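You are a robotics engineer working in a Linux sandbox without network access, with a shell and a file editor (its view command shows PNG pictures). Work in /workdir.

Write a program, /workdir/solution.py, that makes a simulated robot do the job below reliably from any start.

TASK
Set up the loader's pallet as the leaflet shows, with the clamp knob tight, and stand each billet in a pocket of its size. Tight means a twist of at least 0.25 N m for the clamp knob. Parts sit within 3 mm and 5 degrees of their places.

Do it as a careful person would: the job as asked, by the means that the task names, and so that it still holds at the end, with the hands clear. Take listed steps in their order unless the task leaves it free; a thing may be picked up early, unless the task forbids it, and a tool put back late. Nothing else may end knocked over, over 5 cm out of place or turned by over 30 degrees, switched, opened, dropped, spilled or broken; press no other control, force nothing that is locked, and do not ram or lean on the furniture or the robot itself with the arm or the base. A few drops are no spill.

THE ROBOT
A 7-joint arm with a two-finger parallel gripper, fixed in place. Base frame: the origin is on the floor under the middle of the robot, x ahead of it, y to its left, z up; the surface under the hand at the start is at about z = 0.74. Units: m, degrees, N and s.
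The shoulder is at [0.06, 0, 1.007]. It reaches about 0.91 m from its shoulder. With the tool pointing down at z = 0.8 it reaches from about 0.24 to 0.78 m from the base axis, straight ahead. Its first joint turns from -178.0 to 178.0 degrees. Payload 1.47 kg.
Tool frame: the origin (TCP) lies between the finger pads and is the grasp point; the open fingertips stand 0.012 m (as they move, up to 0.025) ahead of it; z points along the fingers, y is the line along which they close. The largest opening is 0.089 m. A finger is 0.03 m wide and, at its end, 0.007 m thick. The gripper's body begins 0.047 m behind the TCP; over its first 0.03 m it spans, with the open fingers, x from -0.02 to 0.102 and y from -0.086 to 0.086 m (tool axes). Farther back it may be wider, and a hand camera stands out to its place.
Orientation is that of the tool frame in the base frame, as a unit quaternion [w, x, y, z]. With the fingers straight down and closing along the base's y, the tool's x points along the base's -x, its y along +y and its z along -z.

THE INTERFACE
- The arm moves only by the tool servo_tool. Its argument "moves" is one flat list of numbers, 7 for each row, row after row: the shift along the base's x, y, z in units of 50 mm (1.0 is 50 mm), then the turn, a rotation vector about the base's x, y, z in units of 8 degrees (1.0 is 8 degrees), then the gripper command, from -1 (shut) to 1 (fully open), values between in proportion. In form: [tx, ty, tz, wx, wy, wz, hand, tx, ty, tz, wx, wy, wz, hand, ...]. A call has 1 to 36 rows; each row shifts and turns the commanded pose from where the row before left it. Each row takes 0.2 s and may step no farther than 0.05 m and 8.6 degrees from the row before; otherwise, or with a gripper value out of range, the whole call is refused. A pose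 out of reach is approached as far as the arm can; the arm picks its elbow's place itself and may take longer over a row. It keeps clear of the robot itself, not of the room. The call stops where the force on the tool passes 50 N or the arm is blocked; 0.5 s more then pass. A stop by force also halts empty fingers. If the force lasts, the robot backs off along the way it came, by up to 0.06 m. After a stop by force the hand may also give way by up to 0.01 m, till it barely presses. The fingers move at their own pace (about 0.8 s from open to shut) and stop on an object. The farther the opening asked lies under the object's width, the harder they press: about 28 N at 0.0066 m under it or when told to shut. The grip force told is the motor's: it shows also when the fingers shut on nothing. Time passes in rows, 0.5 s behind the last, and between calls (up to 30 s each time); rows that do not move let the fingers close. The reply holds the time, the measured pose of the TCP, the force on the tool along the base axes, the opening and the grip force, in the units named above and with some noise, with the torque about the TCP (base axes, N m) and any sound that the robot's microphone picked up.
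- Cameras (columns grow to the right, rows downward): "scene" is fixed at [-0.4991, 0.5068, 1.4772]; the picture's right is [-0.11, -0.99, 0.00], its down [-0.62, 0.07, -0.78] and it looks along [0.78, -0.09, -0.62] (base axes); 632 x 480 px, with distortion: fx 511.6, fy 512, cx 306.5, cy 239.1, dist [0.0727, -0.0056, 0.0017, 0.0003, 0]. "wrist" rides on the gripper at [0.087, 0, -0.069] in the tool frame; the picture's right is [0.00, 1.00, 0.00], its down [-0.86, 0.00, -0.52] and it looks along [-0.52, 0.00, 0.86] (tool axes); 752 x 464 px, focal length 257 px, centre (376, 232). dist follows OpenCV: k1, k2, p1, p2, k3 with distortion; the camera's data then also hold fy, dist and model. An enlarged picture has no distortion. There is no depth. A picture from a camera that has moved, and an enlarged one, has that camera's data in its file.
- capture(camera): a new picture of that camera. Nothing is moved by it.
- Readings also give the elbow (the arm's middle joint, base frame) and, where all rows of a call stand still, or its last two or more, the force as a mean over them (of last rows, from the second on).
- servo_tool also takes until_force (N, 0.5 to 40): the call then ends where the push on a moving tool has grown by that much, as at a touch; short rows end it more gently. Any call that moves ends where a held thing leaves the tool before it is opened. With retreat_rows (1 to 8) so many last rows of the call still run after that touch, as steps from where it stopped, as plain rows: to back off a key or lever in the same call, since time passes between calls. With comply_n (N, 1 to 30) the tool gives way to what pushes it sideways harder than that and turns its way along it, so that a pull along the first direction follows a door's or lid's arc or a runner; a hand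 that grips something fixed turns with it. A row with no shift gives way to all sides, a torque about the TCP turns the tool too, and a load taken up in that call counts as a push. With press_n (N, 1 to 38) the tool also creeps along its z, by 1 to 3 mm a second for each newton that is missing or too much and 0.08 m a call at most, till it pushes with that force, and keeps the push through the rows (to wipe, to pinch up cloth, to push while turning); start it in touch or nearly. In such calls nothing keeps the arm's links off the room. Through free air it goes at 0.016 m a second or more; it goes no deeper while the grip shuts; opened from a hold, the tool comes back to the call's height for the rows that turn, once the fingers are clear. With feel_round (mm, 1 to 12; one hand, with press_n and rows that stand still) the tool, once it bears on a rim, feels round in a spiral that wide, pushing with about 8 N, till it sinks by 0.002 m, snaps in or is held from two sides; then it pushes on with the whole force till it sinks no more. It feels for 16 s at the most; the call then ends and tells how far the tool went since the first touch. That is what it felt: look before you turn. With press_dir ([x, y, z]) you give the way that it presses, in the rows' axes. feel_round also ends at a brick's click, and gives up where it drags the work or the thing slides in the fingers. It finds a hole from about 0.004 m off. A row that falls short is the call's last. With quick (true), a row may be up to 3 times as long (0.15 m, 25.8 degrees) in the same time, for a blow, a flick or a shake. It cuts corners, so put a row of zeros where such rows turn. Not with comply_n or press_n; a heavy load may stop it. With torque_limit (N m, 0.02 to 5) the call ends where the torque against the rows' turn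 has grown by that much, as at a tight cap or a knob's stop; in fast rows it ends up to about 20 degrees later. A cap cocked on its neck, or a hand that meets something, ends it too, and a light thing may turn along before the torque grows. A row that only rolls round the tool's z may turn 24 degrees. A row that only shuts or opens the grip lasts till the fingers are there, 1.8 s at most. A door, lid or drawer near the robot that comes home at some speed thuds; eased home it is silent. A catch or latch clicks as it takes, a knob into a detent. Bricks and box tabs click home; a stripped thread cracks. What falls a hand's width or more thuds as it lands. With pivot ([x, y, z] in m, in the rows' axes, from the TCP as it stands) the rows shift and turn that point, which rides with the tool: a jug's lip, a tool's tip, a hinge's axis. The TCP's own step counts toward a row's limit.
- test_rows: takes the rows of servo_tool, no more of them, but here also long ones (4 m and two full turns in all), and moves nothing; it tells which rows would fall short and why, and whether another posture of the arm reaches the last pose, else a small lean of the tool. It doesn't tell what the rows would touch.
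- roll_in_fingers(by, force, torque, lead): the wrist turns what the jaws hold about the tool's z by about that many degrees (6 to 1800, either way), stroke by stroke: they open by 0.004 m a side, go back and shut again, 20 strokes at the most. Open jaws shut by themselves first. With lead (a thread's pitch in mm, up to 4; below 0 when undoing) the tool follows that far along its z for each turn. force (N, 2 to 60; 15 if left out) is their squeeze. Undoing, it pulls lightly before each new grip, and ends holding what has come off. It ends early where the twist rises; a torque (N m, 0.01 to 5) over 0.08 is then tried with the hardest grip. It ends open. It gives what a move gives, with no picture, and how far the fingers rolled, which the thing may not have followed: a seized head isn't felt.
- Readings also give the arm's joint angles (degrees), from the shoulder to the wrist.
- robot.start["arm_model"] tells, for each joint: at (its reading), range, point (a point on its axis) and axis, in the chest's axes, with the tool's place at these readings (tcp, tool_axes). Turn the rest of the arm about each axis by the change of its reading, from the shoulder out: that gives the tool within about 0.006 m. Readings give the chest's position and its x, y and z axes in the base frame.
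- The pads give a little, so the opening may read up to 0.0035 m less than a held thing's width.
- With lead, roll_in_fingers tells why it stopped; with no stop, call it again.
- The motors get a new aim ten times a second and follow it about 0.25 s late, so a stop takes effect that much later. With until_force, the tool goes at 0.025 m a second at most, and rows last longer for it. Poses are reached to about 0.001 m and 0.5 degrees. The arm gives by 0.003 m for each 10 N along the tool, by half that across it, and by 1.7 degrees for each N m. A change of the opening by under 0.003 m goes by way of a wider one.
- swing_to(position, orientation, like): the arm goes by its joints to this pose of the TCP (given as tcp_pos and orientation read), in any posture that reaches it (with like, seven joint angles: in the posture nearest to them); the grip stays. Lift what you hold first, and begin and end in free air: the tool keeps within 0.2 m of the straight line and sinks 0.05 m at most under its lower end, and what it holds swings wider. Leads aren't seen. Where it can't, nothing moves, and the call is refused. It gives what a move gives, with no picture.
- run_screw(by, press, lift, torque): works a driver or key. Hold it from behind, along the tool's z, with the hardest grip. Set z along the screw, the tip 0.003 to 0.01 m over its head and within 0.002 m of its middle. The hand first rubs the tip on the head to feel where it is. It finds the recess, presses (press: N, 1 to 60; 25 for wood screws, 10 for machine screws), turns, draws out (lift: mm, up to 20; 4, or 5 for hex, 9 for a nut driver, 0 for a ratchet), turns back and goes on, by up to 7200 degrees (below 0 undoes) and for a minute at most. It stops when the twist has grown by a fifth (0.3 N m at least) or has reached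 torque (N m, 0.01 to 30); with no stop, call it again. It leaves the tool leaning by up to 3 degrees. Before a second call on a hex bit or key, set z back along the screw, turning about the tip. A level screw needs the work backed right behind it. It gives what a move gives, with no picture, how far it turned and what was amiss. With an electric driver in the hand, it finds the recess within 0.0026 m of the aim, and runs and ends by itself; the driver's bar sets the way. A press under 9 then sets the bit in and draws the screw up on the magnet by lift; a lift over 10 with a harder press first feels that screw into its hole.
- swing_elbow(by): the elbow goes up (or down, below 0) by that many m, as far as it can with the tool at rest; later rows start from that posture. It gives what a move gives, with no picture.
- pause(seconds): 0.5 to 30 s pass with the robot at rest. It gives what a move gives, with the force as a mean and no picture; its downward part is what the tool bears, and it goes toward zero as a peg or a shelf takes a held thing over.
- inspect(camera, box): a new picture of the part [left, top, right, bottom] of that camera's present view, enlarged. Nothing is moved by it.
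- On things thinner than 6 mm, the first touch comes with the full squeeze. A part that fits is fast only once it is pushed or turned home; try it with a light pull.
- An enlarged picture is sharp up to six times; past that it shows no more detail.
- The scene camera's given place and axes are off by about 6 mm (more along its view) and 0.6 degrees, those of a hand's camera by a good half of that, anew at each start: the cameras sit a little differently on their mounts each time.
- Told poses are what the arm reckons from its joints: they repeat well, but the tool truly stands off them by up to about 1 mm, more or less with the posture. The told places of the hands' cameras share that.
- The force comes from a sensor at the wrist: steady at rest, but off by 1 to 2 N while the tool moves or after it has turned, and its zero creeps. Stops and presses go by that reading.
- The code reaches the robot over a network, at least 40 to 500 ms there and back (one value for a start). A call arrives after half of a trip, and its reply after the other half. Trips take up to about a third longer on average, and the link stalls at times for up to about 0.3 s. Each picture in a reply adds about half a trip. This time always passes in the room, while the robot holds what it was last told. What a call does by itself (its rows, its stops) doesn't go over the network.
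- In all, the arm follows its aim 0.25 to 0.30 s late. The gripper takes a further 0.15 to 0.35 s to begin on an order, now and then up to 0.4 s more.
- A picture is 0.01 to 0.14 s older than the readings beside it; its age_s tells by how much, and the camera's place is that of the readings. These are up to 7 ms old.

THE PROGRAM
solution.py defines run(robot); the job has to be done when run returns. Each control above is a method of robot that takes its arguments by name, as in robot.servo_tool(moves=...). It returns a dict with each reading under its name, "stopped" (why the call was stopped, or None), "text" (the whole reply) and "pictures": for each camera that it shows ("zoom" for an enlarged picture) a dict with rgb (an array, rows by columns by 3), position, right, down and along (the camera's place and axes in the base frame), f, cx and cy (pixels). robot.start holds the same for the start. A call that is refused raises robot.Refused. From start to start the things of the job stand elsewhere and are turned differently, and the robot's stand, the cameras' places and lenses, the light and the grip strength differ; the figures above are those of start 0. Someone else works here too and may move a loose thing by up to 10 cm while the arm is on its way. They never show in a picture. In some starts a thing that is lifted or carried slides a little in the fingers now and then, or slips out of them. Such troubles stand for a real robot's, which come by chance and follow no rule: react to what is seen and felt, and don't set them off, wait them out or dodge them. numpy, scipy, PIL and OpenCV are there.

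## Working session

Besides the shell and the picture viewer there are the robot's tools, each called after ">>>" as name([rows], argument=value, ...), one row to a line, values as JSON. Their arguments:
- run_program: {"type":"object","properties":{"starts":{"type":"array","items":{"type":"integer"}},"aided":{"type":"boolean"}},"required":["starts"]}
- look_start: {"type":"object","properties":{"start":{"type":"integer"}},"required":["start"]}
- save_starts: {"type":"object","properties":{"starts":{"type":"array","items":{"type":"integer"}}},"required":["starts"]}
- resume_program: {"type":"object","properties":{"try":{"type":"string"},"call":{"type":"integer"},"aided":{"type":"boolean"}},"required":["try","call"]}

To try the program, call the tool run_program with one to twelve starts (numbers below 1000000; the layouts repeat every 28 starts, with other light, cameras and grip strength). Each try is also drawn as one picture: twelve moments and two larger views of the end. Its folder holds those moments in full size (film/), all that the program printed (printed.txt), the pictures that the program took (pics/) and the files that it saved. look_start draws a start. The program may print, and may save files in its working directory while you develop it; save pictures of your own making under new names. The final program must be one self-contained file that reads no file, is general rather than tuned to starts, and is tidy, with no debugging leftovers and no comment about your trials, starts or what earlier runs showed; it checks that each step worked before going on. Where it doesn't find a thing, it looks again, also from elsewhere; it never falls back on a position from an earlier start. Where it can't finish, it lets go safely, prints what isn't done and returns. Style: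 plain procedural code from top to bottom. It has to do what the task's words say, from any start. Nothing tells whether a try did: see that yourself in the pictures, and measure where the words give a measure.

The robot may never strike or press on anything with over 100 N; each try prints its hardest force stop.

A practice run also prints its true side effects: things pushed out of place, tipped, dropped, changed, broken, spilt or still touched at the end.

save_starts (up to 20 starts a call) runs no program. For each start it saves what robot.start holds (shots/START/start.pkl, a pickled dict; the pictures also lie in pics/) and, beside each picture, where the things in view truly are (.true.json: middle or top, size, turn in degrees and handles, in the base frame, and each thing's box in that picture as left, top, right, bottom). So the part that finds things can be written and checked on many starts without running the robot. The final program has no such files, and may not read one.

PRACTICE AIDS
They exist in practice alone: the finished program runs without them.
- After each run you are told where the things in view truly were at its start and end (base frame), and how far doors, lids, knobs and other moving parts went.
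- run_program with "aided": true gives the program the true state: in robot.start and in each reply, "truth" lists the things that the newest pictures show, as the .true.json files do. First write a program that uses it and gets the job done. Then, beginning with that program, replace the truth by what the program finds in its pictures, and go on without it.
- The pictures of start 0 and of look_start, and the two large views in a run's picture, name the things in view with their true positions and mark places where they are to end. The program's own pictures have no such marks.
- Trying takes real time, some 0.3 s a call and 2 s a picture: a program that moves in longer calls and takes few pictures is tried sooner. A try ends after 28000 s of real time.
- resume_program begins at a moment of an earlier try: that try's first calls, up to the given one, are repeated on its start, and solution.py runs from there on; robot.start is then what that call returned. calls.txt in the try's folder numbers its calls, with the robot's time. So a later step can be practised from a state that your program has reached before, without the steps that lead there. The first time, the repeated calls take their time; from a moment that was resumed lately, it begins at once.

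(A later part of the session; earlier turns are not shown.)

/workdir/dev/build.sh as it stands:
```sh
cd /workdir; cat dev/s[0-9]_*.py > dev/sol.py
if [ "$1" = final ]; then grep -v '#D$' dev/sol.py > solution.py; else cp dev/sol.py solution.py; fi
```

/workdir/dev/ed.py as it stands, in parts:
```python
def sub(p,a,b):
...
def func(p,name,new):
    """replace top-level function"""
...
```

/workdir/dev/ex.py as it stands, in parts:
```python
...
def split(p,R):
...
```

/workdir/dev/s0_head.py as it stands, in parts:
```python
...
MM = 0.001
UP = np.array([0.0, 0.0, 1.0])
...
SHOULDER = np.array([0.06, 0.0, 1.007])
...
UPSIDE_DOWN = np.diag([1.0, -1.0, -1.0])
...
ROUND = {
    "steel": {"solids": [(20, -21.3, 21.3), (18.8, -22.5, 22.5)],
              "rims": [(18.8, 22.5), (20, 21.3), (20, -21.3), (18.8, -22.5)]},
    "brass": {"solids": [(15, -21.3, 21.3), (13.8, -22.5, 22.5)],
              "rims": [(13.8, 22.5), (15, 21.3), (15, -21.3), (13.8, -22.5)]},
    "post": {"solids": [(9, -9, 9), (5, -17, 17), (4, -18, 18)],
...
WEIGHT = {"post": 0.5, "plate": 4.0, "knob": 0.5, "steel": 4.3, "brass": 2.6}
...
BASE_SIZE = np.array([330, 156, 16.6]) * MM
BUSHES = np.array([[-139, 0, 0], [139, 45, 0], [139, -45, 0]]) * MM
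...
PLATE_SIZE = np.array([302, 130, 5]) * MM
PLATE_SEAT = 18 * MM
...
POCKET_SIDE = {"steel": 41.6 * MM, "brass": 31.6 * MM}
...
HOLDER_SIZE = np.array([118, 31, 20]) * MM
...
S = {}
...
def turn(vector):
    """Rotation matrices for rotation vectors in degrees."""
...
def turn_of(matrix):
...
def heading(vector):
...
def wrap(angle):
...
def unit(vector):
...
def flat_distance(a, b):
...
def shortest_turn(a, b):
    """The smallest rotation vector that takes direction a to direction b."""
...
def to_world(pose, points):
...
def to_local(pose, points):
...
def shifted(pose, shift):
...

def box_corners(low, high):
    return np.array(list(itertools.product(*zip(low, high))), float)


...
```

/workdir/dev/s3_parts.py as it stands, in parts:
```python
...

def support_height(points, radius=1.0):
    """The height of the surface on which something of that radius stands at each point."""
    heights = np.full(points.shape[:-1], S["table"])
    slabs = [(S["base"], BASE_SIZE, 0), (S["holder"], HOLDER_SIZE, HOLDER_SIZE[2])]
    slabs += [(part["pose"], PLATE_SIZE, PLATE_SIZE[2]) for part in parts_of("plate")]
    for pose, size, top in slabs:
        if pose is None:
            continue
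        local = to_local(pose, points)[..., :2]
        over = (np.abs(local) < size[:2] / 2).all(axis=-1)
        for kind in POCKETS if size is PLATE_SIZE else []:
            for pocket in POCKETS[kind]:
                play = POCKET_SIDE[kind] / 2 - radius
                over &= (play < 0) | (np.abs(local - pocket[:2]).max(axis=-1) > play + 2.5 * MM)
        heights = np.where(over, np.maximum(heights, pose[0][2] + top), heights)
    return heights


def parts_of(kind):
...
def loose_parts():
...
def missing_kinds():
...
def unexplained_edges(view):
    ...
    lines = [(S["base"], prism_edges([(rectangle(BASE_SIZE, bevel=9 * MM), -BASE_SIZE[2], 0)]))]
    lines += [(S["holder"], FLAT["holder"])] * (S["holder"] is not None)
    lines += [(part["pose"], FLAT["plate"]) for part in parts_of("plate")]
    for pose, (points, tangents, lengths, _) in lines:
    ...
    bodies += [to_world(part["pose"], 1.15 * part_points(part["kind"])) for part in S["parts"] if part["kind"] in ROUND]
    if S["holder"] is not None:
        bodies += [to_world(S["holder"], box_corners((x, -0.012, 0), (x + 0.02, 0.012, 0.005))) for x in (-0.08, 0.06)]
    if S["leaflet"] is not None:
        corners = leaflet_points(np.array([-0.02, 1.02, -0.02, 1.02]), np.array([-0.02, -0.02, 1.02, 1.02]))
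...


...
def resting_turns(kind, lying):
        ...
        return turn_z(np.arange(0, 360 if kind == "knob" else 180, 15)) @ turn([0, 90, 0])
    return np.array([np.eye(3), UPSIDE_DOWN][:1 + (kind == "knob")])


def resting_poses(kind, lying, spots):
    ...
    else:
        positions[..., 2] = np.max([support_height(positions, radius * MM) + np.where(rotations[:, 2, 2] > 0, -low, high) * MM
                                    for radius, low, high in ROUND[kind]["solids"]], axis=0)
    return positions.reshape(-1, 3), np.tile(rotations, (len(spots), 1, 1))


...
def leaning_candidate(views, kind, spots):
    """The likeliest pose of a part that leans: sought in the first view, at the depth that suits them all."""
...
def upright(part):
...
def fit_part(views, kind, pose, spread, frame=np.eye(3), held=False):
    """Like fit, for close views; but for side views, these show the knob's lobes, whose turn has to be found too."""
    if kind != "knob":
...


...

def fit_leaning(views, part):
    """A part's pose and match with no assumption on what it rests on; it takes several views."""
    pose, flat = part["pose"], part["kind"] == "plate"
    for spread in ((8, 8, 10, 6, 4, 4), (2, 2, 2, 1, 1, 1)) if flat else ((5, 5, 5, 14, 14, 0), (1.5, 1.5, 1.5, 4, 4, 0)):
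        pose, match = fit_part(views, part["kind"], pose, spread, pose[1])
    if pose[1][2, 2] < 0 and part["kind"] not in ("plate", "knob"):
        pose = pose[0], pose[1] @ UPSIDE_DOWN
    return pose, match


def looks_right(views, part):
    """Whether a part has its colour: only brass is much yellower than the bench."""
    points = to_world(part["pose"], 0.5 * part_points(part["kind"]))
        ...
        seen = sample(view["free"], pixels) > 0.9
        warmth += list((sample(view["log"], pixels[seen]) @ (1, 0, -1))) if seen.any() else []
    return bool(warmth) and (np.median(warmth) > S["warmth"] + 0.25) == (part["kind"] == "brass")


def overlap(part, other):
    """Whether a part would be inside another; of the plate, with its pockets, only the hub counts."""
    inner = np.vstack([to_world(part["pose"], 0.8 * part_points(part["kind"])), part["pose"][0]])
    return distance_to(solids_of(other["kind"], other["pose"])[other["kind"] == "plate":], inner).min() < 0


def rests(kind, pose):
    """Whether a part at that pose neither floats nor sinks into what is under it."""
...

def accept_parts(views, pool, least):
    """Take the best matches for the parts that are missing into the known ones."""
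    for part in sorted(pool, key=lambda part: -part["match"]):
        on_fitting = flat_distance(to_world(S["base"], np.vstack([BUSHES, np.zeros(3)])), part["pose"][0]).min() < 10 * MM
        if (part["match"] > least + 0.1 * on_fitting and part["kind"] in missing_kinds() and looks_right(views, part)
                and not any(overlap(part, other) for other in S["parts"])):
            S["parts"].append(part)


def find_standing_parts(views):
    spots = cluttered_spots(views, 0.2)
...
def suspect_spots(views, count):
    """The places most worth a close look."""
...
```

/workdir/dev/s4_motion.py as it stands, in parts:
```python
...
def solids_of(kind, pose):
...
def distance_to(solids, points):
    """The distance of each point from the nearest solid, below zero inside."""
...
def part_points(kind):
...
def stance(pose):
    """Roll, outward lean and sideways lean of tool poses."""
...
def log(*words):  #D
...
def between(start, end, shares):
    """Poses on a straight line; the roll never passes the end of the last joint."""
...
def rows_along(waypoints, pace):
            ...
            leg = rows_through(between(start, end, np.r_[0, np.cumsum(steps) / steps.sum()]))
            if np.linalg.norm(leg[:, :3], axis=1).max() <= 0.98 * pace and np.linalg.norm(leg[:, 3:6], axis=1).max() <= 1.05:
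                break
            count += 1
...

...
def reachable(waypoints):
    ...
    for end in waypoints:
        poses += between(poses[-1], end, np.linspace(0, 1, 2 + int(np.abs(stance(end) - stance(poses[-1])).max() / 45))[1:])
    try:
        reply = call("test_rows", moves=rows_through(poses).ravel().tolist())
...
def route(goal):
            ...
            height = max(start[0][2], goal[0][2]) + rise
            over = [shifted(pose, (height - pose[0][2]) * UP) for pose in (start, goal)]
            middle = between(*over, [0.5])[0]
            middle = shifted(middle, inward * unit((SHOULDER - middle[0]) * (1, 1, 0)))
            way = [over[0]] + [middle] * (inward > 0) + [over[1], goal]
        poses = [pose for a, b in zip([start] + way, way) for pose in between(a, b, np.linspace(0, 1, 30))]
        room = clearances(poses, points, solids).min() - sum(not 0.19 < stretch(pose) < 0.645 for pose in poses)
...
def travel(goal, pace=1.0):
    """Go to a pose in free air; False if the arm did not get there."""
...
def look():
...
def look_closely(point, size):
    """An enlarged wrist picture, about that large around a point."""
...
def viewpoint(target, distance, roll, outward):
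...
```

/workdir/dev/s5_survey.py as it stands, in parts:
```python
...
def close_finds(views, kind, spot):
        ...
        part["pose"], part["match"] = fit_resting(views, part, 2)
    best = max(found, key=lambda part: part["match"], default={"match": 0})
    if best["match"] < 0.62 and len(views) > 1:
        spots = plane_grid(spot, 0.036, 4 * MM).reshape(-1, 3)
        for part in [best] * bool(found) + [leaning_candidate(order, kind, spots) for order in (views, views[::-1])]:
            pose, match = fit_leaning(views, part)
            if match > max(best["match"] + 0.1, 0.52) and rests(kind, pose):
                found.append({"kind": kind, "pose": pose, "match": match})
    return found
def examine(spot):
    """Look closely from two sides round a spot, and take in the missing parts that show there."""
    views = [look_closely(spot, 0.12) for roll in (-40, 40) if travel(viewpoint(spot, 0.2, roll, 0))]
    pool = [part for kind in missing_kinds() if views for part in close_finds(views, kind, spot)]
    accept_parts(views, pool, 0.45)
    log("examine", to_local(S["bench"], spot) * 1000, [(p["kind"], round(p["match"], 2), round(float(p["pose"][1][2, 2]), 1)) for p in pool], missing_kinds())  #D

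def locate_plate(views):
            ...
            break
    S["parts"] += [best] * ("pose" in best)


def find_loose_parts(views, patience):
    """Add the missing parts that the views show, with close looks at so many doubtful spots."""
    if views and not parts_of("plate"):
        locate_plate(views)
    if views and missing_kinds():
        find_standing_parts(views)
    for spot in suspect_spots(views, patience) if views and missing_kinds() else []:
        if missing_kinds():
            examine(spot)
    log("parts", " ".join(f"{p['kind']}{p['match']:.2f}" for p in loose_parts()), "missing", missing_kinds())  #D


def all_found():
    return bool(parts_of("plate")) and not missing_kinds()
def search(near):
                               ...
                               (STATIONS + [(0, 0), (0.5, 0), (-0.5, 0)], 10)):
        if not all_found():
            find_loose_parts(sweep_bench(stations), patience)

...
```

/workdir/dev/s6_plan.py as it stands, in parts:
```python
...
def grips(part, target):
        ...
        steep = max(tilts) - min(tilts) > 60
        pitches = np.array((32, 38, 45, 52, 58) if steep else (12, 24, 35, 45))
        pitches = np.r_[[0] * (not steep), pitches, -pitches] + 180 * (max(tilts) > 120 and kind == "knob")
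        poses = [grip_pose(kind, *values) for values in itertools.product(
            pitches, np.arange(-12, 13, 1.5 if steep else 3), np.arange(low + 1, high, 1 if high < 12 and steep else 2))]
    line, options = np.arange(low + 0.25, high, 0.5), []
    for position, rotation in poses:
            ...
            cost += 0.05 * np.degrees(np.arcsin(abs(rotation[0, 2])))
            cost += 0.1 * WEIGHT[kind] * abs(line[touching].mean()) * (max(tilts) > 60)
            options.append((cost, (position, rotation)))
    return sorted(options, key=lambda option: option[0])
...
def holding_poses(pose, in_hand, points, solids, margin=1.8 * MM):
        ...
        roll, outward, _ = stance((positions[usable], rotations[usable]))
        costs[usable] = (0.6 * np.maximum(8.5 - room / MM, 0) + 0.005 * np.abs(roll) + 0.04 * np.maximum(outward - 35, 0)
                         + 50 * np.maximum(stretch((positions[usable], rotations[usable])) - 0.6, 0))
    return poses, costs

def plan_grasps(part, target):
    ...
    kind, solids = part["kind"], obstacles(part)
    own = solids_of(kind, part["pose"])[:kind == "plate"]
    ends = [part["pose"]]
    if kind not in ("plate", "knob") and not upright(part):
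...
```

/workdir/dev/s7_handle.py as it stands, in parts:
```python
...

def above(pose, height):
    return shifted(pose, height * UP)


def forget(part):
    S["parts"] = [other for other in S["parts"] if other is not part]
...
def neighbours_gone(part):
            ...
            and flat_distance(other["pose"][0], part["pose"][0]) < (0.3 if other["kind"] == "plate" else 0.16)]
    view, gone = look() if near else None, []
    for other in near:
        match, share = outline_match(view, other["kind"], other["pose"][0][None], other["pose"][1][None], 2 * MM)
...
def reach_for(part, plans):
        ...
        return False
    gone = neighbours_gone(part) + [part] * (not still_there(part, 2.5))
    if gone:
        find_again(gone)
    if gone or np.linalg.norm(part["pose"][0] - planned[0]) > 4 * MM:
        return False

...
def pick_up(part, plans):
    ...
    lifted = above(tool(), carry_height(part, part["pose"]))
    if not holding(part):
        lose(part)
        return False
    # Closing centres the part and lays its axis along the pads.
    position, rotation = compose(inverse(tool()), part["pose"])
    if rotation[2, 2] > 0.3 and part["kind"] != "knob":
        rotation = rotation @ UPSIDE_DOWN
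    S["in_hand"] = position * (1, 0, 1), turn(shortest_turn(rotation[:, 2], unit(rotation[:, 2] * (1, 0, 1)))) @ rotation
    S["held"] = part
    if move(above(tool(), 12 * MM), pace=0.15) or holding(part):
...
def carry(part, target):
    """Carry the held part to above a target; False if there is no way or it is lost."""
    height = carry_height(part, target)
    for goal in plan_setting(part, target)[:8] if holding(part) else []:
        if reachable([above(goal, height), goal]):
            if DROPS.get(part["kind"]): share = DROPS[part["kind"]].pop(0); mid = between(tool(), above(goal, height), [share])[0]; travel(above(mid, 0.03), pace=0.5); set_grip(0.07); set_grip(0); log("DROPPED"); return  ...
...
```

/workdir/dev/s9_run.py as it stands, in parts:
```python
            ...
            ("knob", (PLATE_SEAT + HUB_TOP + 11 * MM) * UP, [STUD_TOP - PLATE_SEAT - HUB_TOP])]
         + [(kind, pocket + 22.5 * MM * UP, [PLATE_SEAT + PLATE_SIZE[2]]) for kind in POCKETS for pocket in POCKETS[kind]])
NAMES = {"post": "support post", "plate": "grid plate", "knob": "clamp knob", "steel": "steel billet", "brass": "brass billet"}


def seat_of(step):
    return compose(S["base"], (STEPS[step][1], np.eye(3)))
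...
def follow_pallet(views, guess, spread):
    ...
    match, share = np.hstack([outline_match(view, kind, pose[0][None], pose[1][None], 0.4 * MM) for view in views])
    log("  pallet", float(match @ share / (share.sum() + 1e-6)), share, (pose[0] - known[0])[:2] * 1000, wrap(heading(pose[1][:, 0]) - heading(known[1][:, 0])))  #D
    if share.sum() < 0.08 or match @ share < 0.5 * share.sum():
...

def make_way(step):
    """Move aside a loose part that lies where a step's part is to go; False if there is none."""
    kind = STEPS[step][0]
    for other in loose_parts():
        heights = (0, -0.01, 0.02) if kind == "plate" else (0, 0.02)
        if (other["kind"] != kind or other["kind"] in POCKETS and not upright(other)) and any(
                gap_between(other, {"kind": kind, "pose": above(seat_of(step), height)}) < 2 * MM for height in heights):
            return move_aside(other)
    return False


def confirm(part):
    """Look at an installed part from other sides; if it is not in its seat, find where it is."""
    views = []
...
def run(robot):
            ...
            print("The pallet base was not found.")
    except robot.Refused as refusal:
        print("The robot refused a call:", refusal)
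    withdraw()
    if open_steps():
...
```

```bash
cd /workdir/dev; cat > e1.py <<'EOF'
from ed import *
# --- head
func('s0_head.py','wrap','')
sub('s9_run.py','wrap(heading(pose[1][:, 0]) - heading(known[1][:, 0])))','float(turn_of(pose[1] @ known[1].T)[2]))')
# --- parts
func('s3_parts.py','support_height','''
def support_height(points, radius=1.0):
    """The height of the surface on which something of that radius stands at each point."""
    heights = np.full(points.shape[:-1], S["table"])
    slabs = [(S["base"], BASE_SIZE, 0, {})]
    if S["holder"] is not None:
        slabs.append((S["holder"], HOLDER_SIZE, HOLDER_SIZE[2], {}))
    slabs += [(part["pose"], PLATE_SIZE, PLATE_SIZE[2], POCKETS) for part in parts_of("plate")]
    for pose, size, top, pockets in slabs:
        local = to_local(pose, points)[..., :2]
        over = (np.abs(local) < size[:2] / 2).all(axis=-1)
        for kind in pockets:
            play = POCKET_SIDE[kind] / 2 - radius
            for pocket in pockets[kind]:
                over &= (play < 0) | (np.abs(local - pocket[:2]).max(axis=-1) > play + 2.5 * MM)
        heights = np.where(over, np.maximum(heights, pose[0][2] + top), heights)
    return heights
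''')
sub('s3_parts.py','''    lines += [(S["holder"], FLAT["holder"])] * (S["holder"] is not None)
''','''    if S["holder"] is not None:
        lines.append((S["holder"], FLAT["holder"]))
''')
sub('s3_parts.py','''        positions[..., 2] = np.max([support_height(positions, radius * MM) + np.where(rotations[:, 2, 2] > 0, -low, high) * MM
                                    for radius, low, high in ROUND[kind]["solids"]], axis=0)
''','''        right_way_up = rotations[:, 2, 2] > 0
        positions[..., 2] = np.max([support_height(positions, radius * MM) + np.where(right_way_up, -low, high) * MM
                                    for radius, low, high in ROUND[kind]["solids"]], axis=0)
''')
sub('s3_parts.py','''    return np.array([np.eye(3), UPSIDE_DOWN][:1 + (kind == "knob")])
''','''    return np.array([np.eye(3), UPSIDE_DOWN] if kind == "knob" else [np.eye(3)])
''')
func('s3_parts.py','fit_leaning','''
def fit_leaning(views, part):
    """A part's pose and match with no assumption on what it rests on; it takes several views."""
    pose, spreads = part["pose"], [(5, 5, 5, 14, 14, 0), (1.5, 1.5, 1.5, 4, 4, 0)]
    if part["kind"] == "plate":
        spreads = [(8, 8, 10, 6, 4, 4), (2, 2, 2, 1, 1, 1)]
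    for spread in spreads:
        pose, match = fit_part(views, part["kind"], pose, spread, pose[1])
    if pose[1][2, 2] < 0 and part["kind"] not in ("plate", "knob"):
        pose = pose[0], pose[1] @ UPSIDE_DOWN
    return pose, match
''')
sub('s3_parts.py','''    """Like fit, for close views; but for side views, these show the knob's lobes, whose turn has to be found too."""''',
'''    """Like fit, for close views. Unless seen from the side, the knob shows lobes, whose turn is found too."""''')
sub('s3_parts.py','''        warmth += list((sample(view["log"], pixels[seen]) @ (1, 0, -1))) if seen.any() else []
''','''        if seen.any():
            warmth += list(sample(view["log"], pixels[seen]) @ (1, 0, -1))
''')
func('s3_parts.py','overlap','''
def overlap(part, other):
    """Whether a part would be inside another; of the plate, with its pockets, only the hub counts."""
    inner = np.vstack([to_world(part["pose"], 0.8 * part_points(part["kind"])), part["pose"][0]])
    solids = solids_of(other["kind"], other["pose"])
    return distance_to(solids[1:] if other["kind"] == "plate" else solids, inner).min() < 0
''')
func('s3_parts.py','accept_parts','''
def accept_parts(views, pool, least):
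    """Take the best matches for the missing parts into the known ones; the base's fittings look like parts."""
    fittings = to_world(S["base"], np.vstack([BUSHES, np.zeros(3)]))
    for part in sorted(pool, key=lambda part: -part["match"]):
        needed = least + 0.1 if flat_distance(fittings, part["pose"][0]).min() < 10 * MM else least
        if (part["match"] > needed and part["kind"] in missing_kinds() and looks_right(views, part)
                and not any(overlap(part, other) for other in S["parts"])):
            S["parts"].append(part)
''')
# --- motion
sub('s4_motion.py','''            if np.linalg.norm(leg[:, :3], axis=1).max() <= 0.98 * pace and np.linalg.norm(leg[:, 3:6], axis=1).max() <= 1.05:
''','''            shifts, turns = np.linalg.norm(leg[:, :3], axis=1), np.linalg.norm(leg[:, 3:6], axis=1)
            if shifts.max() <= 0.98 * pace and turns.max() <= 1.05:
''')
sub('s4_motion.py','''        poses += between(poses[-1], end, np.linspace(0, 1, 2 + int(np.abs(stance(end) - stance(poses[-1])).max() / 45))[1:])
''','''        count = 1 + int(np.abs(stance(end) - stance(poses[-1])).max() / 45)
        poses += between(poses[-1], end, np.linspace(0, 1, count + 1)[1:])
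''')
sub('s4_motion.py','''            over = [shifted(pose, (height - pose[0][2]) * UP) for pose in (start, goal)]
            middle = between(*over, [0.5])[0]
            middle = shifted(middle, inward * unit((SHOULDER - middle[0]) * (1, 1, 0)))
            way = [over[0]] + [middle] * (inward > 0) + [over[1], goal]
''','''            way = [above(start, height - start[0][2]), above(goal, height - goal[0][2]), goal]
        if inward:
            middle = between(way[0], way[1], [0.5])[0]
            way.insert(1, shifted(middle, inward * unit((SHOULDER - middle[0]) * (1, 1, 0))))
''')
func('s7_handle.py','above','')
sub('s0_head.py','''def box_corners(''','''def above(pose, height):
    return shifted(pose, height * UP)


def box_corners(''')
# --- survey
sub('s5_survey.py','''    best = max(found, key=lambda part: part["match"], default={"match": 0})
    if best["match"] < 0.62 and len(views) > 1:
        spots = plane_grid(spot, 0.036, 4 * MM).reshape(-1, 3)
        for part in [best] * bool(found) + [leaning_candidate(order, kind, spots) for order in (views, views[::-1])]:
            pose, match = fit_leaning(views, part)
            if match > max(best["match"] + 0.1, 0.52) and rests(kind, pose):
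''','''    found.sort(key=lambda part: -part["match"])
    resting = found[0]["match"] if found else 0
    if resting < 0.62 and len(views) > 1:
        spots = plane_grid(spot, 0.036, 4 * MM).reshape(-1, 3)
        for part in found[:1] + [leaning_candidate(order, kind, spots) for order in (views, views[::-1])]:
            pose, match = fit_leaning(views, part)
            if match > max(resting + 0.1, 0.52) and rests(kind, pose):
''')
sub('s5_survey.py','''    S["parts"] += [best] * ("pose" in best)
''','''    if "pose" in best:
        S["parts"].append(best)
''')
sub('s5_survey.py','''    if views and not parts_of("plate"):
        locate_plate(views)
    if views and missing_kinds():
        find_standing_parts(views)
    for spot in suspect_spots(views, patience) if views and missing_kinds() else []:
        if missing_kinds():
            examine(spot)
''','''    if not views:
        return
    if not parts_of("plate"):
        locate_plate(views)
    if missing_kinds():
        find_standing_parts(views)
    if missing_kinds():
        for spot in suspect_spots(views, patience):
            examine(spot)
''')
sub('s5_survey.py','''    views = [look_closely(spot, 0.12) for roll in (-40, 40) if travel(viewpoint(spot, 0.2, roll, 0))]
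    pool = [part for kind in missing_kinds() if views for part in close_finds(views, kind, spot)]
    accept_parts(views, pool, 0.45)
    log(''','''    if not missing_kinds():
        return
    views = [look_closely(spot, 0.12) for roll in (-40, 40) if travel(viewpoint(spot, 0.2, roll, 0))]
    if not views:
        return
    pool = [part for kind in missing_kinds() for part in close_finds(views, kind, spot)]
    accept_parts(views, pool, 0.45)
    log(''')
func('s5_survey.py','all_found','')
sub('s5_survey.py','''        if not all_found():
''','''        if missing_kinds() or not parts_of("plate"):
''')
# --- plan
sub('s6_plan.py','''        pitches = np.array((32, 38, 45, 52, 58) if steep else (12, 24, 35, 45))
        pitches = np.r_[[0] * (not steep), pitches, -pitches] + 180 * (max(tilts) > 120 and kind == "knob")
        poses = [grip_pose(kind, *values) for values in itertools.product(
            pitches, np.arange(-12, 13, 1.5 if steep else 3), np.arange(low + 1, high, 1 if high < 12 and steep else 2))]
''','''        pitches = np.array((32, 38, 45, 52, 58, -32, -38, -45, -52, -58) if steep
                           else (0, 12, 24, 35, 45, -12, -24, -35, -45))
        if kind == "knob" and max(tilts) > 120:
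            pitches += 180
        asides = np.arange(-12, 13, 1.5 if steep else 3)
        alongs = np.arange(low + 1, high, 1 if high < 12 and steep else 2)
        poses = [grip_pose(kind, *values) for values in itertools.product(pitches, asides, alongs)]
''')
sub('s6_plan.py','''            cost += 0.1 * WEIGHT[kind] * abs(line[touching].mean()) * (max(tilts) > 60)
''','''            if max(tilts) > 60:
                cost += 0.1 * WEIGHT[kind] * abs(line[touching].mean())
''')
sub('s6_plan.py','''        costs[usable] = (0.6 * np.maximum(8.5 - room / MM, 0) + 0.005 * np.abs(roll) + 0.04 * np.maximum(outward - 35, 0)
''','''        costs[usable] = (0.6 * np.maximum(8.5 - room / MM, 0) + 0.005 * np.abs(roll)
                         + 0.04 * np.maximum(outward - 35, 0)
''')
sub('s6_plan.py','''    own = solids_of(kind, part["pose"])[:kind == "plate"]
''','''    # The plate is taken by its hub, so its own slab is in the fingers' way.
    own = solids_of(kind, part["pose"])[:1] if kind == "plate" else []
''')
# --- handle
sub('s7_handle.py','''    gone = neighbours_gone(part) + [part] * (not still_there(part, 2.5))
    if gone:
''','''    gone = neighbours_gone(part)
    if not still_there(part, 2.5):
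        gone.append(part)
    if gone:
''')
sub('s7_handle.py','''    S["in_hand"] = position * (1, 0, 1), turn(shortest_turn(rotation[:, 2], unit(rotation[:, 2] * (1, 0, 1)))) @ rotation
''','''    axis = rotation[:, 2]
    S["in_hand"] = position * (1, 0, 1), turn(shortest_turn(axis, unit(axis * (1, 0, 1)))) @ rotation
''')
sub('s7_handle.py','''    height = carry_height(part, target)
    for goal in plan_setting(part, target)[:8] if holding(part) else []:
''','''    if not holding(part):
        return False
    height = carry_height(part, target)
    for goal in plan_setting(part, target)[:8]:
''')
sub('s7_handle.py','''    view, gone = look() if near else None, []
''','''    if not near:
        return []
    view, gone = look(), []
''')
# --- run
sub('s9_run.py','''         + [(kind, pocket + 22.5 * MM * UP, [PLATE_SEAT + PLATE_SIZE[2]]) for kind in POCKETS for pocket in POCKETS[kind]])
NAMES = {"post": "support post", "plate": "grid plate", "knob": "clamp knob", "steel": "steel billet", "brass": "brass billet"}
''','''         + [(kind, pocket + 22.5 * MM * UP, [PLATE_SEAT + PLATE_SIZE[2]])
            for kind in POCKETS for pocket in POCKETS[kind]])
NAMES = {"post": "support post", "plate": "grid plate", "knob": "clamp knob",
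         "steel": "steel billet", "brass": "brass billet"}
''')
func('s9_run.py','make_way','''
def make_way(step):
    """Move aside a loose part that lies where a step's part is to go; False if there is none."""
    kind = STEPS[step][0]
    heights = (0, -0.01, 0.02) if kind == "plate" else (0, 0.02)
    for other in loose_parts():
        if other["kind"] == kind and (kind not in POCKETS or upright(other)):
            continue
        gaps = [gap_between(other, {"kind": kind, "pose": above(seat_of(step), height)}) for height in heights]
        if min(gaps) < 2 * MM:
            return move_aside(other)
    return False
''')
sub('s9_run.py','''    except robot.Refused as refusal:
        print("The robot refused a call:", refusal)
''','''    except (robot.Refused, ValueError, np.linalg.LinAlgError, cv2.error) as error:
        import traceback; traceback.print_exc()  #D
        print("The work was broken off:", error)
''')
EOF
python e1.py && sh build.sh final && cd .. && python - <<'EOF'
import ast,re,builtins,symtable
src=open('/workdir/solution.py').read(); t=ast.parse(src)
names=[n.name for n in t.body if isinstance(n,ast.FunctionDef)]+[x.id for n in t.body if isinstance(n,ast.Assign) for x in n.targets if isinstance(x,ast.Name)]
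print('unused',[n for n in names if len(re.findall(r'\b'+n+r'\b',src))<2])
import solution
def walk(tb):
    for s in tb.get_symbols():
        if tb.get_type()!='module' and s.is_global() and not hasattr(solution,s.get_name()) and not hasattr(builtins,s.get_name()): print('undefined',tb.get_name(),s.get_name())
        if str(tb.get_type()).endswith('function') and s.is_local() and not s.is_referenced() and s.get_name()!='_' and not any(s.get_name() in c.get_identifiers() for c in tb.get_children()): print('unreferenced',tb.get_name(),s.get_name())
    for c in tb.get_children(): walk(c)
walk(symtable.symtable(src,'s','exec'))
print(len(src.split('\n')),'lines; >120:',[i+1 for i,l in enumerate(src.split('\n')) if len(l)>120])
print(re.findall(r'\n\n\n\n',src).__len__(), src[-300:])
EOF
```

```text
unused []
unreferenced hand_pieces tip
unreferenced hand_pieces pad
unreferenced hand_pieces levels
unreferenced hand_pieces side
unreferenced hand_pieces k
unreferenced genexpr .0
unreferenced prism_edges walled
unreferenced prism_edges along
unreferenced joint_match kind
unreferenced joint_match positions
unreferenced joint_match rotations
unreferenced joint_match tolerance
unreferenced joint_match held
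unreferenced genexpr .0
unreferenced genexpr .0
unreferenced genexpr .0
unreferenced genexpr .0
unreferenced genexpr .0
unreferenced parts_of kind
unreferenced unexplained_edges pose
unreferenced unexplained_edges points
unreferenced unexplained_edges tangents
unreferenced unexplained_edges lengths
unreferenced resting_poses right_way_up
unreferenced genexpr .0
unreferenced genexpr .0
unreferenced genexpr .0
unreferenced bench_warmth around
unreferenced skin step
unreferenced genexpr .0
unreferenced genexpr .0
unreferenced clearances points
unreferenced between first
unreferenced between last
unreferenced genexpr .0
unreferenced misfit mount
unreferenced misfit base
unreferenced close_finds spots
unreferenced genexpr .0
unreferenced examine spot
unreferenced plan_grasps gap
unreferenced plan_grasps poses
unreferenced free_spot rise
unreferenced free_spot outline
unreferenced forget part
unreferenced neighbours_gone part
unreferenced genexpr .0
unreferenced genexpr .0
unreferenced genexpr .0
unreferenced genexpr .0
unreferenced genexpr .0
unreferenced genexpr .0
unreferenced genexpr .0
1859 lines; >120: []
0  except (robot.Refused, ValueError, np.linalg.LinAlgError, cv2.error) as error:
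        print("The work was broken off:", error)
    withdraw()
    if open_steps():
        print("Not done:", ", ".join(NAMES[STEPS[step][0]] for step in open_steps()))
    else:
        print("The pallet is set up.")
```

```bash
cd /workdir/dev; sh build.sh; tail -2 ../solution.py
```

```text
DROPS = {}  #D
RESUME = None  #D
```

>>> run_program(starts=[52,65,66,69,74,51,53,54,55,56])

```text
start 52: the program ran to its end; ended at 695 s after 367 calls; force stops 0; side effects: none; picture: runs/029_start52/film.png
truly, at the start (base frame, m): support post middle [0.463, 0.141, 0.758], turned 82.0 degrees; support post middle [0.13, 0.361, 0.758], turned -172.0 degrees; support post middle [0.254, 0.344, 0.758], turned 145.0 degrees; grid plate middle [0.148, 0.591, 0.752], turned -152.0 degrees; steel billet middle [0.355, 0.195, 0.762], turned -30.0 degrees; steel billet middle [0.644, 0.194, 0.762], turned -71.0 degrees; steel billet middle [0.761, 0.35, 0.762], turned -109.0 degrees; steel billet middle [0.682, 0.086, 0.762], turned -179.0 degrees; brass billet middle [0.523, 0.107, 0.762], turned 108.0 degrees; brass billet middle [0.67, 0.328, 0.762], turned 77.0 degrees; brass billet middle [0.536, 0.012, 0.762], turned -119.0 degrees; brass billet middle [0.609, -0.001, 0.762], turned -43.0 degrees; clamp knob middle [0.414, 0.112, 0.751], turned 118.0 degrees; pallet base middle [0.385, 0.385, 0.777], turned -45.0 degrees
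truly, at the end (base frame, m): support post middle [0.516, 0.319, 0.765], turned 98.0 degrees; support post middle [0.452, 0.255, 0.765], turned 143.0 degrees; support post middle [0.287, 0.484, 0.765], turned 160.0 degrees; grid plate middle [0.385, 0.386, 0.786], turned -45.0 degrees; steel billet middle [0.375, 0.443, 0.778], turned 0.0 degrees; steel billet middle [0.443, 0.375, 0.778], turned -53.0 degrees; steel billet middle [0.481, 0.336, 0.778], turned -154.0 degrees; steel billet middle [0.336, 0.483, 0.778], turned -89.0 degrees; brass billet middle [0.326, 0.395, 0.778], turned 138.0 degrees; brass billet middle [0.394, 0.327, 0.778], turned 107.0 degrees; brass billet middle [0.287, 0.434, 0.778], turned -61.0 degrees; brass billet middle [0.433, 0.288, 0.778], turned 2.0 degrees; clamp knob middle [0.385, 0.385, 0.81], turned 117.0 degrees; pallet base middle [0.385, 0.385, 0.777], turned -45.0 degrees; leaflet middle [0.545, 0.629, 0.873], turned -42.0 degrees
The pallet is set up.

start 65: the program ran to its end; ended at 752 s after 394 calls; force stops 0; side effects: none; picture: runs/029_start65/film.png
truly, at the start (base frame, m): support post middle [0.472, 0.262, 0.758], turned 143.0 degrees; support post middle [0.235, 0.428, 0.758], turned 76.0 degrees; support post middle [0.301, 0.469, 0.749], turned -45.0 degrees; grid plate middle [0.191, 0.702, 0.752], turned -120.0 degrees; steel billet middle [0.466, 0.192, 0.762], turned -36.0 degrees; steel billet middle [0.546, 0.1, 0.762], turned 164.0 degrees; steel billet middle [0.78, 0.206, 0.762], turned 38.0 degrees; steel billet middle [0.589, 0.2, 0.762], turned -72.0 degrees; brass billet middle [0.625, 0.489, 0.762], turned 136.0 degrees; brass billet middle [0.366, 0.275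, 0.762], turned 118.0 degrees; brass billet middle [0.636, 0.36, 0.762], turned 105.0 degrees; brass billet middle [0.728, 0.167, 0.762], turned 153.0 degrees; clamp knob middle [0.545, 0.284, 0.751], turned 119.0 degrees; pallet base middle [0.421, 0.491, 0.777], turned -45.0 degrees
truly, at the end (base frame, m): support post middle [0.551, 0.425, 0.765], turned 158.0 degrees; support post middle [0.322, 0.59, 0.765], turned 91.0 degrees; grid plate middle [0.421, 0.492, 0.786], turned -45.0 degrees; steel billet middle [0.411, 0.55, 0.778], turned -6.0 degrees; steel billet middle [0.372, 0.589, 0.778], turned -106.0 degrees; steel billet middle [0.518, 0.443, 0.778], turned 8.0 degrees; steel billet middle [0.479, 0.483, 0.778], turned -57.0 degrees; brass billet middle [0.323, 0.54, 0.778], turned 151.0 degrees; brass billet middle [0.361, 0.501, 0.778], turned 149.0 degrees; brass billet middle [0.429, 0.434, 0.778], turned 135.0 degrees; brass billet middle [0.469, 0.395, 0.778], turned -178.0 degrees; clamp knob middle [0.421, 0.491, 0.81], turned 99.0 degrees; pallet base middle [0.421, 0.491, 0.777], turned -45.0 degrees; leaflet middle [0.626, 0.695, 0.873], turned -45.0 degrees
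The pallet is set up.

start 66: the program ran to its end; ended at 926 s after 439 calls; force stops 0; side effects: none; picture: runs/029_start66/film.png
truly, at the start (base frame, m): support post middle [0.219, 0.422, 0.749], turned 22.0 degrees; support post middle [0.364, 0.271, 0.758], turned 2.0 degrees; support post middle [0.465, 0.543, 0.758], turned 23.0 degrees; grid plate middle [0.184, 0.705, 0.752], turned -112.0 degrees; steel billet middle [0.776, 0.302, 0.762], turned 137.0 degrees; steel billet middle [0.666, 0.275, 0.762], turned -44.0 degrees; steel billet middle [0.612, 0.327, 0.762], turned -42.0 degrees; steel billet middle [0.537, 0.081, 0.762], turned -123.0 degrees; brass billet middle [0.604, 0.098, 0.762], turned -78.0 degrees; brass billet middle [0.515, 0.175, 0.762], turned 104.0 degrees; brass billet middle [0.768, 0.186, 0.762], turned -171.0 degrees; brass billet middle [0.662, 0.046, 0.762], turned -48.0 degrees; clamp knob middle [0.62, 0.171, 0.751], turned -64.0 degrees; pallet base middle [0.421, 0.421, 0.777], turned -45.0 degrees; leaflet middle [0.649, 0.635, 0.873], turned -33.0 degrees
truly, at the end (base frame, m): support post middle [0.487, 0.291, 0.765], turned 153.0 degrees; support post middle [0.551, 0.355, 0.765], turned -13.0 degrees; support post middle [0.323, 0.519, 0.765], turned 23.0 degrees; grid plate middle [0.421, 0.421, 0.786], turned -45.0 degrees; steel billet middle [0.372, 0.518, 0.778], turned -151.0 degrees; steel billet middle [0.479, 0.411, 0.778], turned -44.0 degrees; steel billet middle [0.411, 0.479, 0.778], turned -12.0 degrees; steel billet middle [0.518, 0.372, 0.778], turned -158.0 degrees; brass billet middle [0.43, 0.363, 0.778], turned -33.0 degrees; brass billet middle [0.362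, 0.431, 0.778], turned 119.0 degrees; brass billet middle [0.469, 0.324, 0.778], turned -145.0 degrees; brass billet middle [0.322, 0.47, 0.778], turned 11.0 degrees; clamp knob middle [0.421, 0.421, 0.81], turned -68.0 degrees; pallet base middle [0.421, 0.421, 0.777], turned -45.0 degrees; leaflet middle [0.649, 0.635, 0.873], turned -33.0 degrees
The pallet is set up.

start 69: the program ran to its end; ended at 568 s after 271 calls; force stops 0; side effects: none; picture: runs/029_start69/film.png
truly, at the start (base frame, m): support post middle [0.137, 0.495, 0.758], turned -171.0 degrees; support post middle [0.119, 0.571, 0.749], turned 42.0 degrees; support post middle [0.318, 0.428, 0.758], turned -23.0 degrees; grid plate middle [0.08, 0.795, 0.752], turned -167.0 degrees; steel billet middle [0.573, 0.464, 0.762], turned 155.0 degrees; steel billet middle [0.501, 0.306, 0.762], turned 11.0 degrees; steel billet middle [0.216, 0.405, 0.762], turned -32.0 degrees; steel billet middle [0.562, 0.373, 0.762], turned -94.0 degrees; brass billet middle [0.493, 0.401, 0.762], turned 172.0 degrees; brass billet middle [0.698, 0.297, 0.762], turned -147.0 degrees; brass billet middle [0.298, 0.353, 0.762], turned 17.0 degrees; brass billet middle [0.433, 0.257, 0.762], turned -146.0 degrees; clamp knob middle [0.422, 0.33, 0.751], turned 108.0 degrees
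truly, at the end (base frame, m): support post middle [0.252, 0.661, 0.765], turned -171.0 degrees; support post middle [0.416, 0.432, 0.765], turned 38.0 degrees; support post middle [0.387, 0.391, 0.749], turned -130.0 degrees; grid plate middle [0.08, 0.795, 0.752], turned -167.0 degrees; steel billet middle [0.573, 0.464, 0.762], turned 155.0 degrees; steel billet middle [0.501, 0.306, 0.762], turned 11.0 degrees; steel billet middle [0.216, 0.405, 0.762], turned -32.0 degrees; steel billet middle [0.562, 0.373, 0.762], turned -94.0 degrees; brass billet middle [0.493, 0.401, 0.762], turned 172.0 degrees; brass billet middle [0.698, 0.297, 0.762], turned -147.0 degrees; brass billet middle [0.298, 0.353, 0.762], turned 17.0 degrees; brass billet middle [0.433, 0.257, 0.762], turned -146.0 degrees; clamp knob middle [0.498, 0.201, 0.751], turned 96.0 degrees; pallet base middle [0.35, 0.562, 0.777], turned -45.0 degrees; leaflet middle [0.607, 0.687, 0.873], turned -46.0 degrees
Not done: support post, grid plate, clamp knob, steel billet, steel billet, steel billet, steel billet, brass billet, brass billet, brass billet, brass billet

start 74: the program ran to its end; ended at 1118 s after 494 calls; force stops 0; side effects: none; picture: runs/029_start74/film.png
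truly, at the start (base frame, m): support post middle [0.277, 0.384, 0.749], turned 133.0 degrees; support post middle [0.407, 0.141, 0.758], turned 137.0 degrees; support post middle [0.544, 0.19, 0.758], turned -8.0 degrees; grid plate middle [0.165, 0.644, 0.752], turned -84.0 degrees; steel billet middle [0.428, 0.225, 0.762], turned -32.0 degrees; steel billet middle [0.491, 0.138, 0.762], turned 64.0 degrees; steel billet middle [0.687, 0.266, 0.762], turned 147.0 degrees; steel billet middle [0.778, 0.244, 0.762], turned -136.0 degrees; brass billet middle [0.853, 0.206, 0.762], turned -173.0 degrees; brass billet middle [0.601, 0.103, 0.762], turned -163.0 degrees; brass billet middle [0.729, 0.053, 0.762], turned 160.0 degrees; brass billet middle [0.669, 0.327, 0.762], turned 135.0 degrees; clamp knob middle [0.577, 0.023, 0.751], turned 70.0 degrees; pallet base middle [0.456, 0.385, 0.777], turned -45.0 degrees
truly, at the end (base frame, m): support post middle [0.523, 0.255, 0.765], turned -178.0 degrees; support post middle [0.358, 0.483, 0.765], turned -176.0 degrees; support post middle [0.586, 0.319, 0.765], turned 7.0 degrees; grid plate middle [0.456, 0.385, 0.786], turned -45.0 degrees; steel billet middle [0.446, 0.443, 0.778], turned -2.0 degrees; steel billet middle [0.407, 0.481, 0.778], turned 160.0 degrees; steel billet middle [0.514, 0.375, 0.778], turned 151.0 degrees; steel billet middle [0.553, 0.336, 0.778], turned -167.0 degrees; brass billet middle [0.504, 0.286, 0.778], turned -159.0 degrees; brass billet middle [0.466, 0.325, 0.778], turned -118.0 degrees; brass billet middle [0.358, 0.432, 0.778], turned 95.0 degrees; brass billet middle [0.397, 0.394, 0.778], turned 132.0 degrees; clamp knob middle [0.456, 0.385, 0.81], turned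 65.0 degrees; pallet base middle [0.456, 0.385, 0.777], turned -45.0 degrees; leaflet middle [0.631, 0.616, 0.873], turned -56.0 degrees
The pallet is set up.

start 51: the program ran to its end; ended at 1131 s after 582 calls; force stops 0; side effects: none; picture: runs/029_start51/film.png
truly, at the start (base frame, m): support post middle [0.542, -0.071, 0.758], turned 129.0 degrees; support post middle [0.498, 0.067, 0.758], turned -23.0 degrees; support post middle [0.638, -0.179, 0.758], turned -19.0 degrees; grid plate middle [0.721, 0.533, 0.752], turned -136.0 degrees; steel billet middle [0.714, -0.121, 0.762], turned -151.0 degrees; steel billet middle [0.568, -0.288, 0.762], turned 99.0 degrees; steel billet middle [0.548, 0.093, 0.762], turned -7.0 degrees; steel billet middle [0.746, -0.208, 0.762], turned 49.0 degrees; brass billet middle [0.512, -0.179, 0.762], turned 136.0 degrees; brass billet middle [0.678, -0.238, 0.762], turned -166.0 degrees; brass billet middle [0.559, -0.004, 0.762], turned -130.0 degrees; brass billet middle [0.89, -0.122, 0.762], turned -46.0 degrees; clamp knob middle [0.61, -0.1, 0.751], turned -118.0 degrees; pallet base middle [0.695, 0.15, 0.777], turned -90.0 degrees
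truly, at the end (base frame, m): support post middle [0.74, 0.011, 0.765], turned 145.0 degrees; support post middle [0.695, 0.289, 0.765], turned -130.0 degrees; grid plate middle [0.696, 0.15, 0.786], turned -90.0 degrees; steel billet middle [0.73, 0.102, 0.778], turned -151.0 degrees; steel billet middle [0.728, 0.048, 0.778], turned -170.0 degrees; steel billet middle [0.729, 0.198, 0.778], turned 11.0 degrees; steel billet middle [0.73, 0.253, 0.778], turned 124.0 degrees; brass billet middle [0.66, 0.101, 0.778], turned 162.0 degrees; brass billet middle [0.659, 0.253, 0.778], turned -117.0 degrees; brass billet middle [0.661, 0.199, 0.778], turned -96.0 degrees; brass billet middle [0.66, 0.047, 0.778], turned -32.0 degrees; clamp knob middle [0.695, 0.15, 0.81], turned -114.0 degrees; pallet base middle [0.695, 0.15, 0.777], turned -90.0 degrees; leaflet middle [0.997, 0.227, 0.873], turned -88.0 degrees
The pallet is set up.

start 53: the program ran to its end; ended at 789 s after 392 calls; force stops 0; side effects: none; picture: runs/029_start53/film.png
truly, at the start (base frame, m): support post middle [0.199, 0.392, 0.758], turned 91.0 degrees; support post middle [0.319, 0.196, 0.758], turned -140.0 degrees; support post middle [0.574, 0.353, 0.758], turned 82.0 degrees; grid plate middle [0.194, 0.659, 0.752], turned -155.0 degrees; steel billet middle [0.534, 0.016, 0.762], turned 32.0 degrees; steel billet middle [0.7, 0.187, 0.762], turned -125.0 degrees; steel billet middle [0.644, 0.24, 0.762], turned 74.0 degrees; steel billet middle [0.678, -0.013, 0.762], turned 18.0 degrees; brass billet middle [0.377, 0.121, 0.762], turned 16.0 degrees; brass billet middle [0.408, 0.187, 0.762], turned 105.0 degrees; brass billet middle [0.562, -0.069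, 0.762], turned -133.0 degrees; brass billet middle [0.591, 0.171, 0.762], turned 171.0 degrees; clamp knob middle [0.62, 0.053, 0.751], turned -8.0 degrees; pallet base middle [0.421, 0.35, 0.777], turned -45.0 degrees; leaflet middle [0.618, 0.518, 0.873], turned -44.0 degrees
truly, at the end (base frame, m): support post middle [0.323, 0.449, 0.765], turned 76.0 degrees; support post middle [0.487, 0.22, 0.765], turned -139.0 degrees; support post middle [0.551, 0.284, 0.765], turned 156.0 degrees; grid plate middle [0.421, 0.351, 0.786], turned -45.0 degrees; steel billet middle [0.372, 0.448, 0.778], turned 138.0 degrees; steel billet middle [0.479, 0.34, 0.778], turned -111.0 degrees; steel billet middle [0.41, 0.409, 0.778], turned 118.0 degrees; steel billet middle [0.518, 0.302, 0.778], turned 2.0 degrees; brass billet middle [0.43, 0.292, 0.778], turned 16.0 degrees; brass billet middle [0.362, 0.36, 0.778], turned 107.0 degrees; brass billet middle [0.469, 0.253, 0.778], turned -88.0 degrees; brass billet middle [0.323, 0.399, 0.778], turned -145.0 degrees; clamp knob middle [0.421, 0.35, 0.81], turned 14.0 degrees; pallet base middle [0.421, 0.35, 0.777], turned -45.0 degrees; leaflet middle [0.618, 0.518, 0.873], turned -44.0 degrees
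The pallet is set up.

start 54: the program ran to its end; ended at 833 s after 367 calls; force stops 0; side effects: none; picture: runs/029_start54/film.png
truly, at the start (base frame, m): support post middle [0.5, 0.199, 0.758], turned -55.0 degrees; support post middle [0.265, 0.466, 0.758], turned -109.0 degrees; support post middle [0.249, 0.385, 0.758], turned 6.0 degrees; grid plate middle [0.184, 0.689, 0.752], turned -153.0 degrees; steel billet middle [0.431, 0.269, 0.762], turned -84.0 degrees; steel billet middle [0.593, 0.195, 0.762], turned -49.0 degrees; steel billet middle [0.725, 0.188, 0.762], turned 88.0 degrees; steel billet middle [0.557, 0.107, 0.762], turned 135.0 degrees; brass billet middle [0.699, 0.105, 0.762], turned -171.0 degrees; brass billet middle [0.556, 0.25, 0.762], turned -146.0 degrees; brass billet middle [0.611, 0.282, 0.762], turned -153.0 degrees; brass billet middle [0.807, 0.288, 0.762], turned 85.0 degrees; clamp knob middle [0.342, 0.292, 0.751], turned -105.0 degrees; pallet base middle [0.456, 0.456, 0.777], turned -45.0 degrees
truly, at the end (base frame, m): support post middle [0.586, 0.389, 0.765], turned -40.0 degrees; support post middle [0.357, 0.554, 0.765], turned -93.0 degrees; support post middle [0.522, 0.325, 0.765], turned -24.0 degrees; grid plate middle [0.456, 0.455, 0.786], turned -45.0 degrees; steel billet middle [0.446, 0.513, 0.778], turned -53.0 degrees; steel billet middle [0.513, 0.445, 0.778], turned -34.0 degrees; steel billet middle [0.553, 0.405, 0.778], turned 59.0 degrees; steel billet middle [0.406, 0.552, 0.778], turned -134.0 degrees; brass billet middle [0.358, 0.504, 0.778], turned -126.0 degrees; brass billet middle [0.396, 0.465, 0.778], turned -100.0 degrees; brass billet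 middle [0.464, 0.397, 0.778], turned -124.0 degrees; brass billet middle [0.504, 0.357, 0.778], turned 100.0 degrees; clamp knob middle [0.456, 0.456, 0.81], turned -145.0 degrees; pallet base middle [0.456, 0.456, 0.777], turned -45.0 degrees; leaflet middle [0.599, 0.669, 0.873], turned -45.0 degrees
The pallet is set up.

start 55: the program ran to its end; ended at 772 s after 407 calls; force stops 0; side effects: none; picture: runs/029_start55/film.png
truly, at the start (base frame, m): support post middle [0.228, 0.226, 0.758], turned -12.0 degrees; support post middle [0.475, 0.172, 0.758], turned 113.0 degrees; support post middle [0.081, 0.428, 0.758], turned 156.0 degrees; grid plate middle [0.056, 0.68, 0.752], turned -5.0 degrees; steel billet middle [0.513, 0.438, 0.762], turned 150.0 degrees; steel billet middle [0.422, 0.085, 0.762], turned -10.0 degrees; steel billet middle [0.557, -0.014, 0.762], turned 70.0 degrees; steel billet middle [0.737, 0.373, 0.762], turned 24.0 degrees; brass billet middle [0.684, 0.103, 0.762], turned 151.0 degrees; brass billet middle [0.333, 0.202, 0.762], turned -175.0 degrees; brass billet middle [0.678, 0.24, 0.762], turned 154.0 degrees; brass billet middle [0.541, 0.323, 0.762], turned 44.0 degrees; clamp knob middle [0.541, 0.165, 0.751], turned 152.0 degrees; pallet base middle [0.35, 0.421, 0.777], turned -45.0 degrees
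truly, at the end (base frame, m): support post middle [0.416, 0.29, 0.765], turned -31.0 degrees; support post middle [0.48, 0.354, 0.765], turned 128.0 degrees; support post middle [0.252, 0.519, 0.765], turned 141.0 degrees; grid plate middle [0.35, 0.42, 0.786], turned -45.0 degrees; steel billet middle [0.341, 0.478, 0.778], turned -150.0 degrees; steel billet middle [0.408, 0.41, 0.778], turned 5.0 degrees; steel billet middle [0.301, 0.518, 0.778], turned -167.0 degrees; steel billet middle [0.446, 0.371, 0.778], turned -21.0 degrees; brass billet middle [0.398, 0.322, 0.778], turned -179.0 degrees; brass billet middle [0.292, 0.429, 0.778], turned -131.0 degrees; brass billet middle [0.252, 0.468, 0.778], turned -161.0 degrees; brass billet middle [0.359, 0.361, 0.778], turned 73.0 degrees; clamp knob middle [0.35, 0.421, 0.81], turned 146.0 degrees; pallet base middle [0.35, 0.421, 0.777], turned -45.0 degrees; leaflet middle [0.518, 0.643, 0.873], turned -44.0 degrees
The pallet is set up.

start 56: the program ran to its end; ended at 832 s after 365 calls; force stops 0; side effects: none; picture: runs/029_start56/film.png
truly, at the start (base frame, m): support post middle [0.373, 0.298, 0.758], turned 153.0 degrees; support post middle [0.448, 0.297, 0.758], turned 57.0 degrees; support post middle [0.198, 0.562, 0.758], turned 58.0 degrees; grid plate middle [0.154, 0.718, 0.752], turned 24.0 degrees; steel billet middle [0.549, 0.298, 0.762], turned -5.0 degrees; steel billet middle [0.558, 0.532, 0.762], turned -132.0 degrees; steel billet middle [0.517, 0.216, 0.762], turned -53.0 degrees; steel billet middle [0.604, 0.167, 0.762], turned -83.0 degrees; brass billet middle [0.317, 0.343, 0.762], turned -124.0 degrees; brass billet middle [0.788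, 0.34, 0.762], turned -103.0 degrees; brass billet middle [0.612, 0.344, 0.762], turned 55.0 degrees; brass billet middle [0.665, 0.282, 0.762], turned -132.0 degrees; clamp knob middle [0.416, 0.234, 0.751], turned 88.0 degrees; pallet base middle [0.385, 0.527, 0.777], turned -45.0 degrees
truly, at the end (base frame, m): support post middle [0.451, 0.397, 0.765], turned 153.0 degrees; support post middle [0.515, 0.46, 0.765], turned 71.0 degrees; support post middle [0.287, 0.625, 0.765], turned 58.0 degrees; grid plate middle [0.385, 0.527, 0.786], turned -45.0 degrees; steel billet middle [0.375, 0.585, 0.778], turned 25.0 degrees; steel billet middle [0.443, 0.517, 0.778], turned -162.0 degrees; steel billet middle [0.336, 0.624, 0.778], turned 23.0 degrees; steel billet middle [0.481, 0.477, 0.778], turned 4.0 degrees; brass billet middle [0.326, 0.536, 0.778], turned -109.0 degrees; brass billet middle [0.432, 0.429, 0.778], turned -88.0 degrees; brass billet middle [0.394, 0.468, 0.778], turned 85.0 degrees; brass billet middle [0.287, 0.573, 0.778], turned -94.0 degrees; clamp knob middle [0.385, 0.527, 0.81], turned 79.0 degrees; pallet base middle [0.385, 0.527, 0.777], turned -45.0 degrees; leaflet middle [0.611, 0.693, 0.873], turned -45.0 degrees
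The pallet is set up.
```

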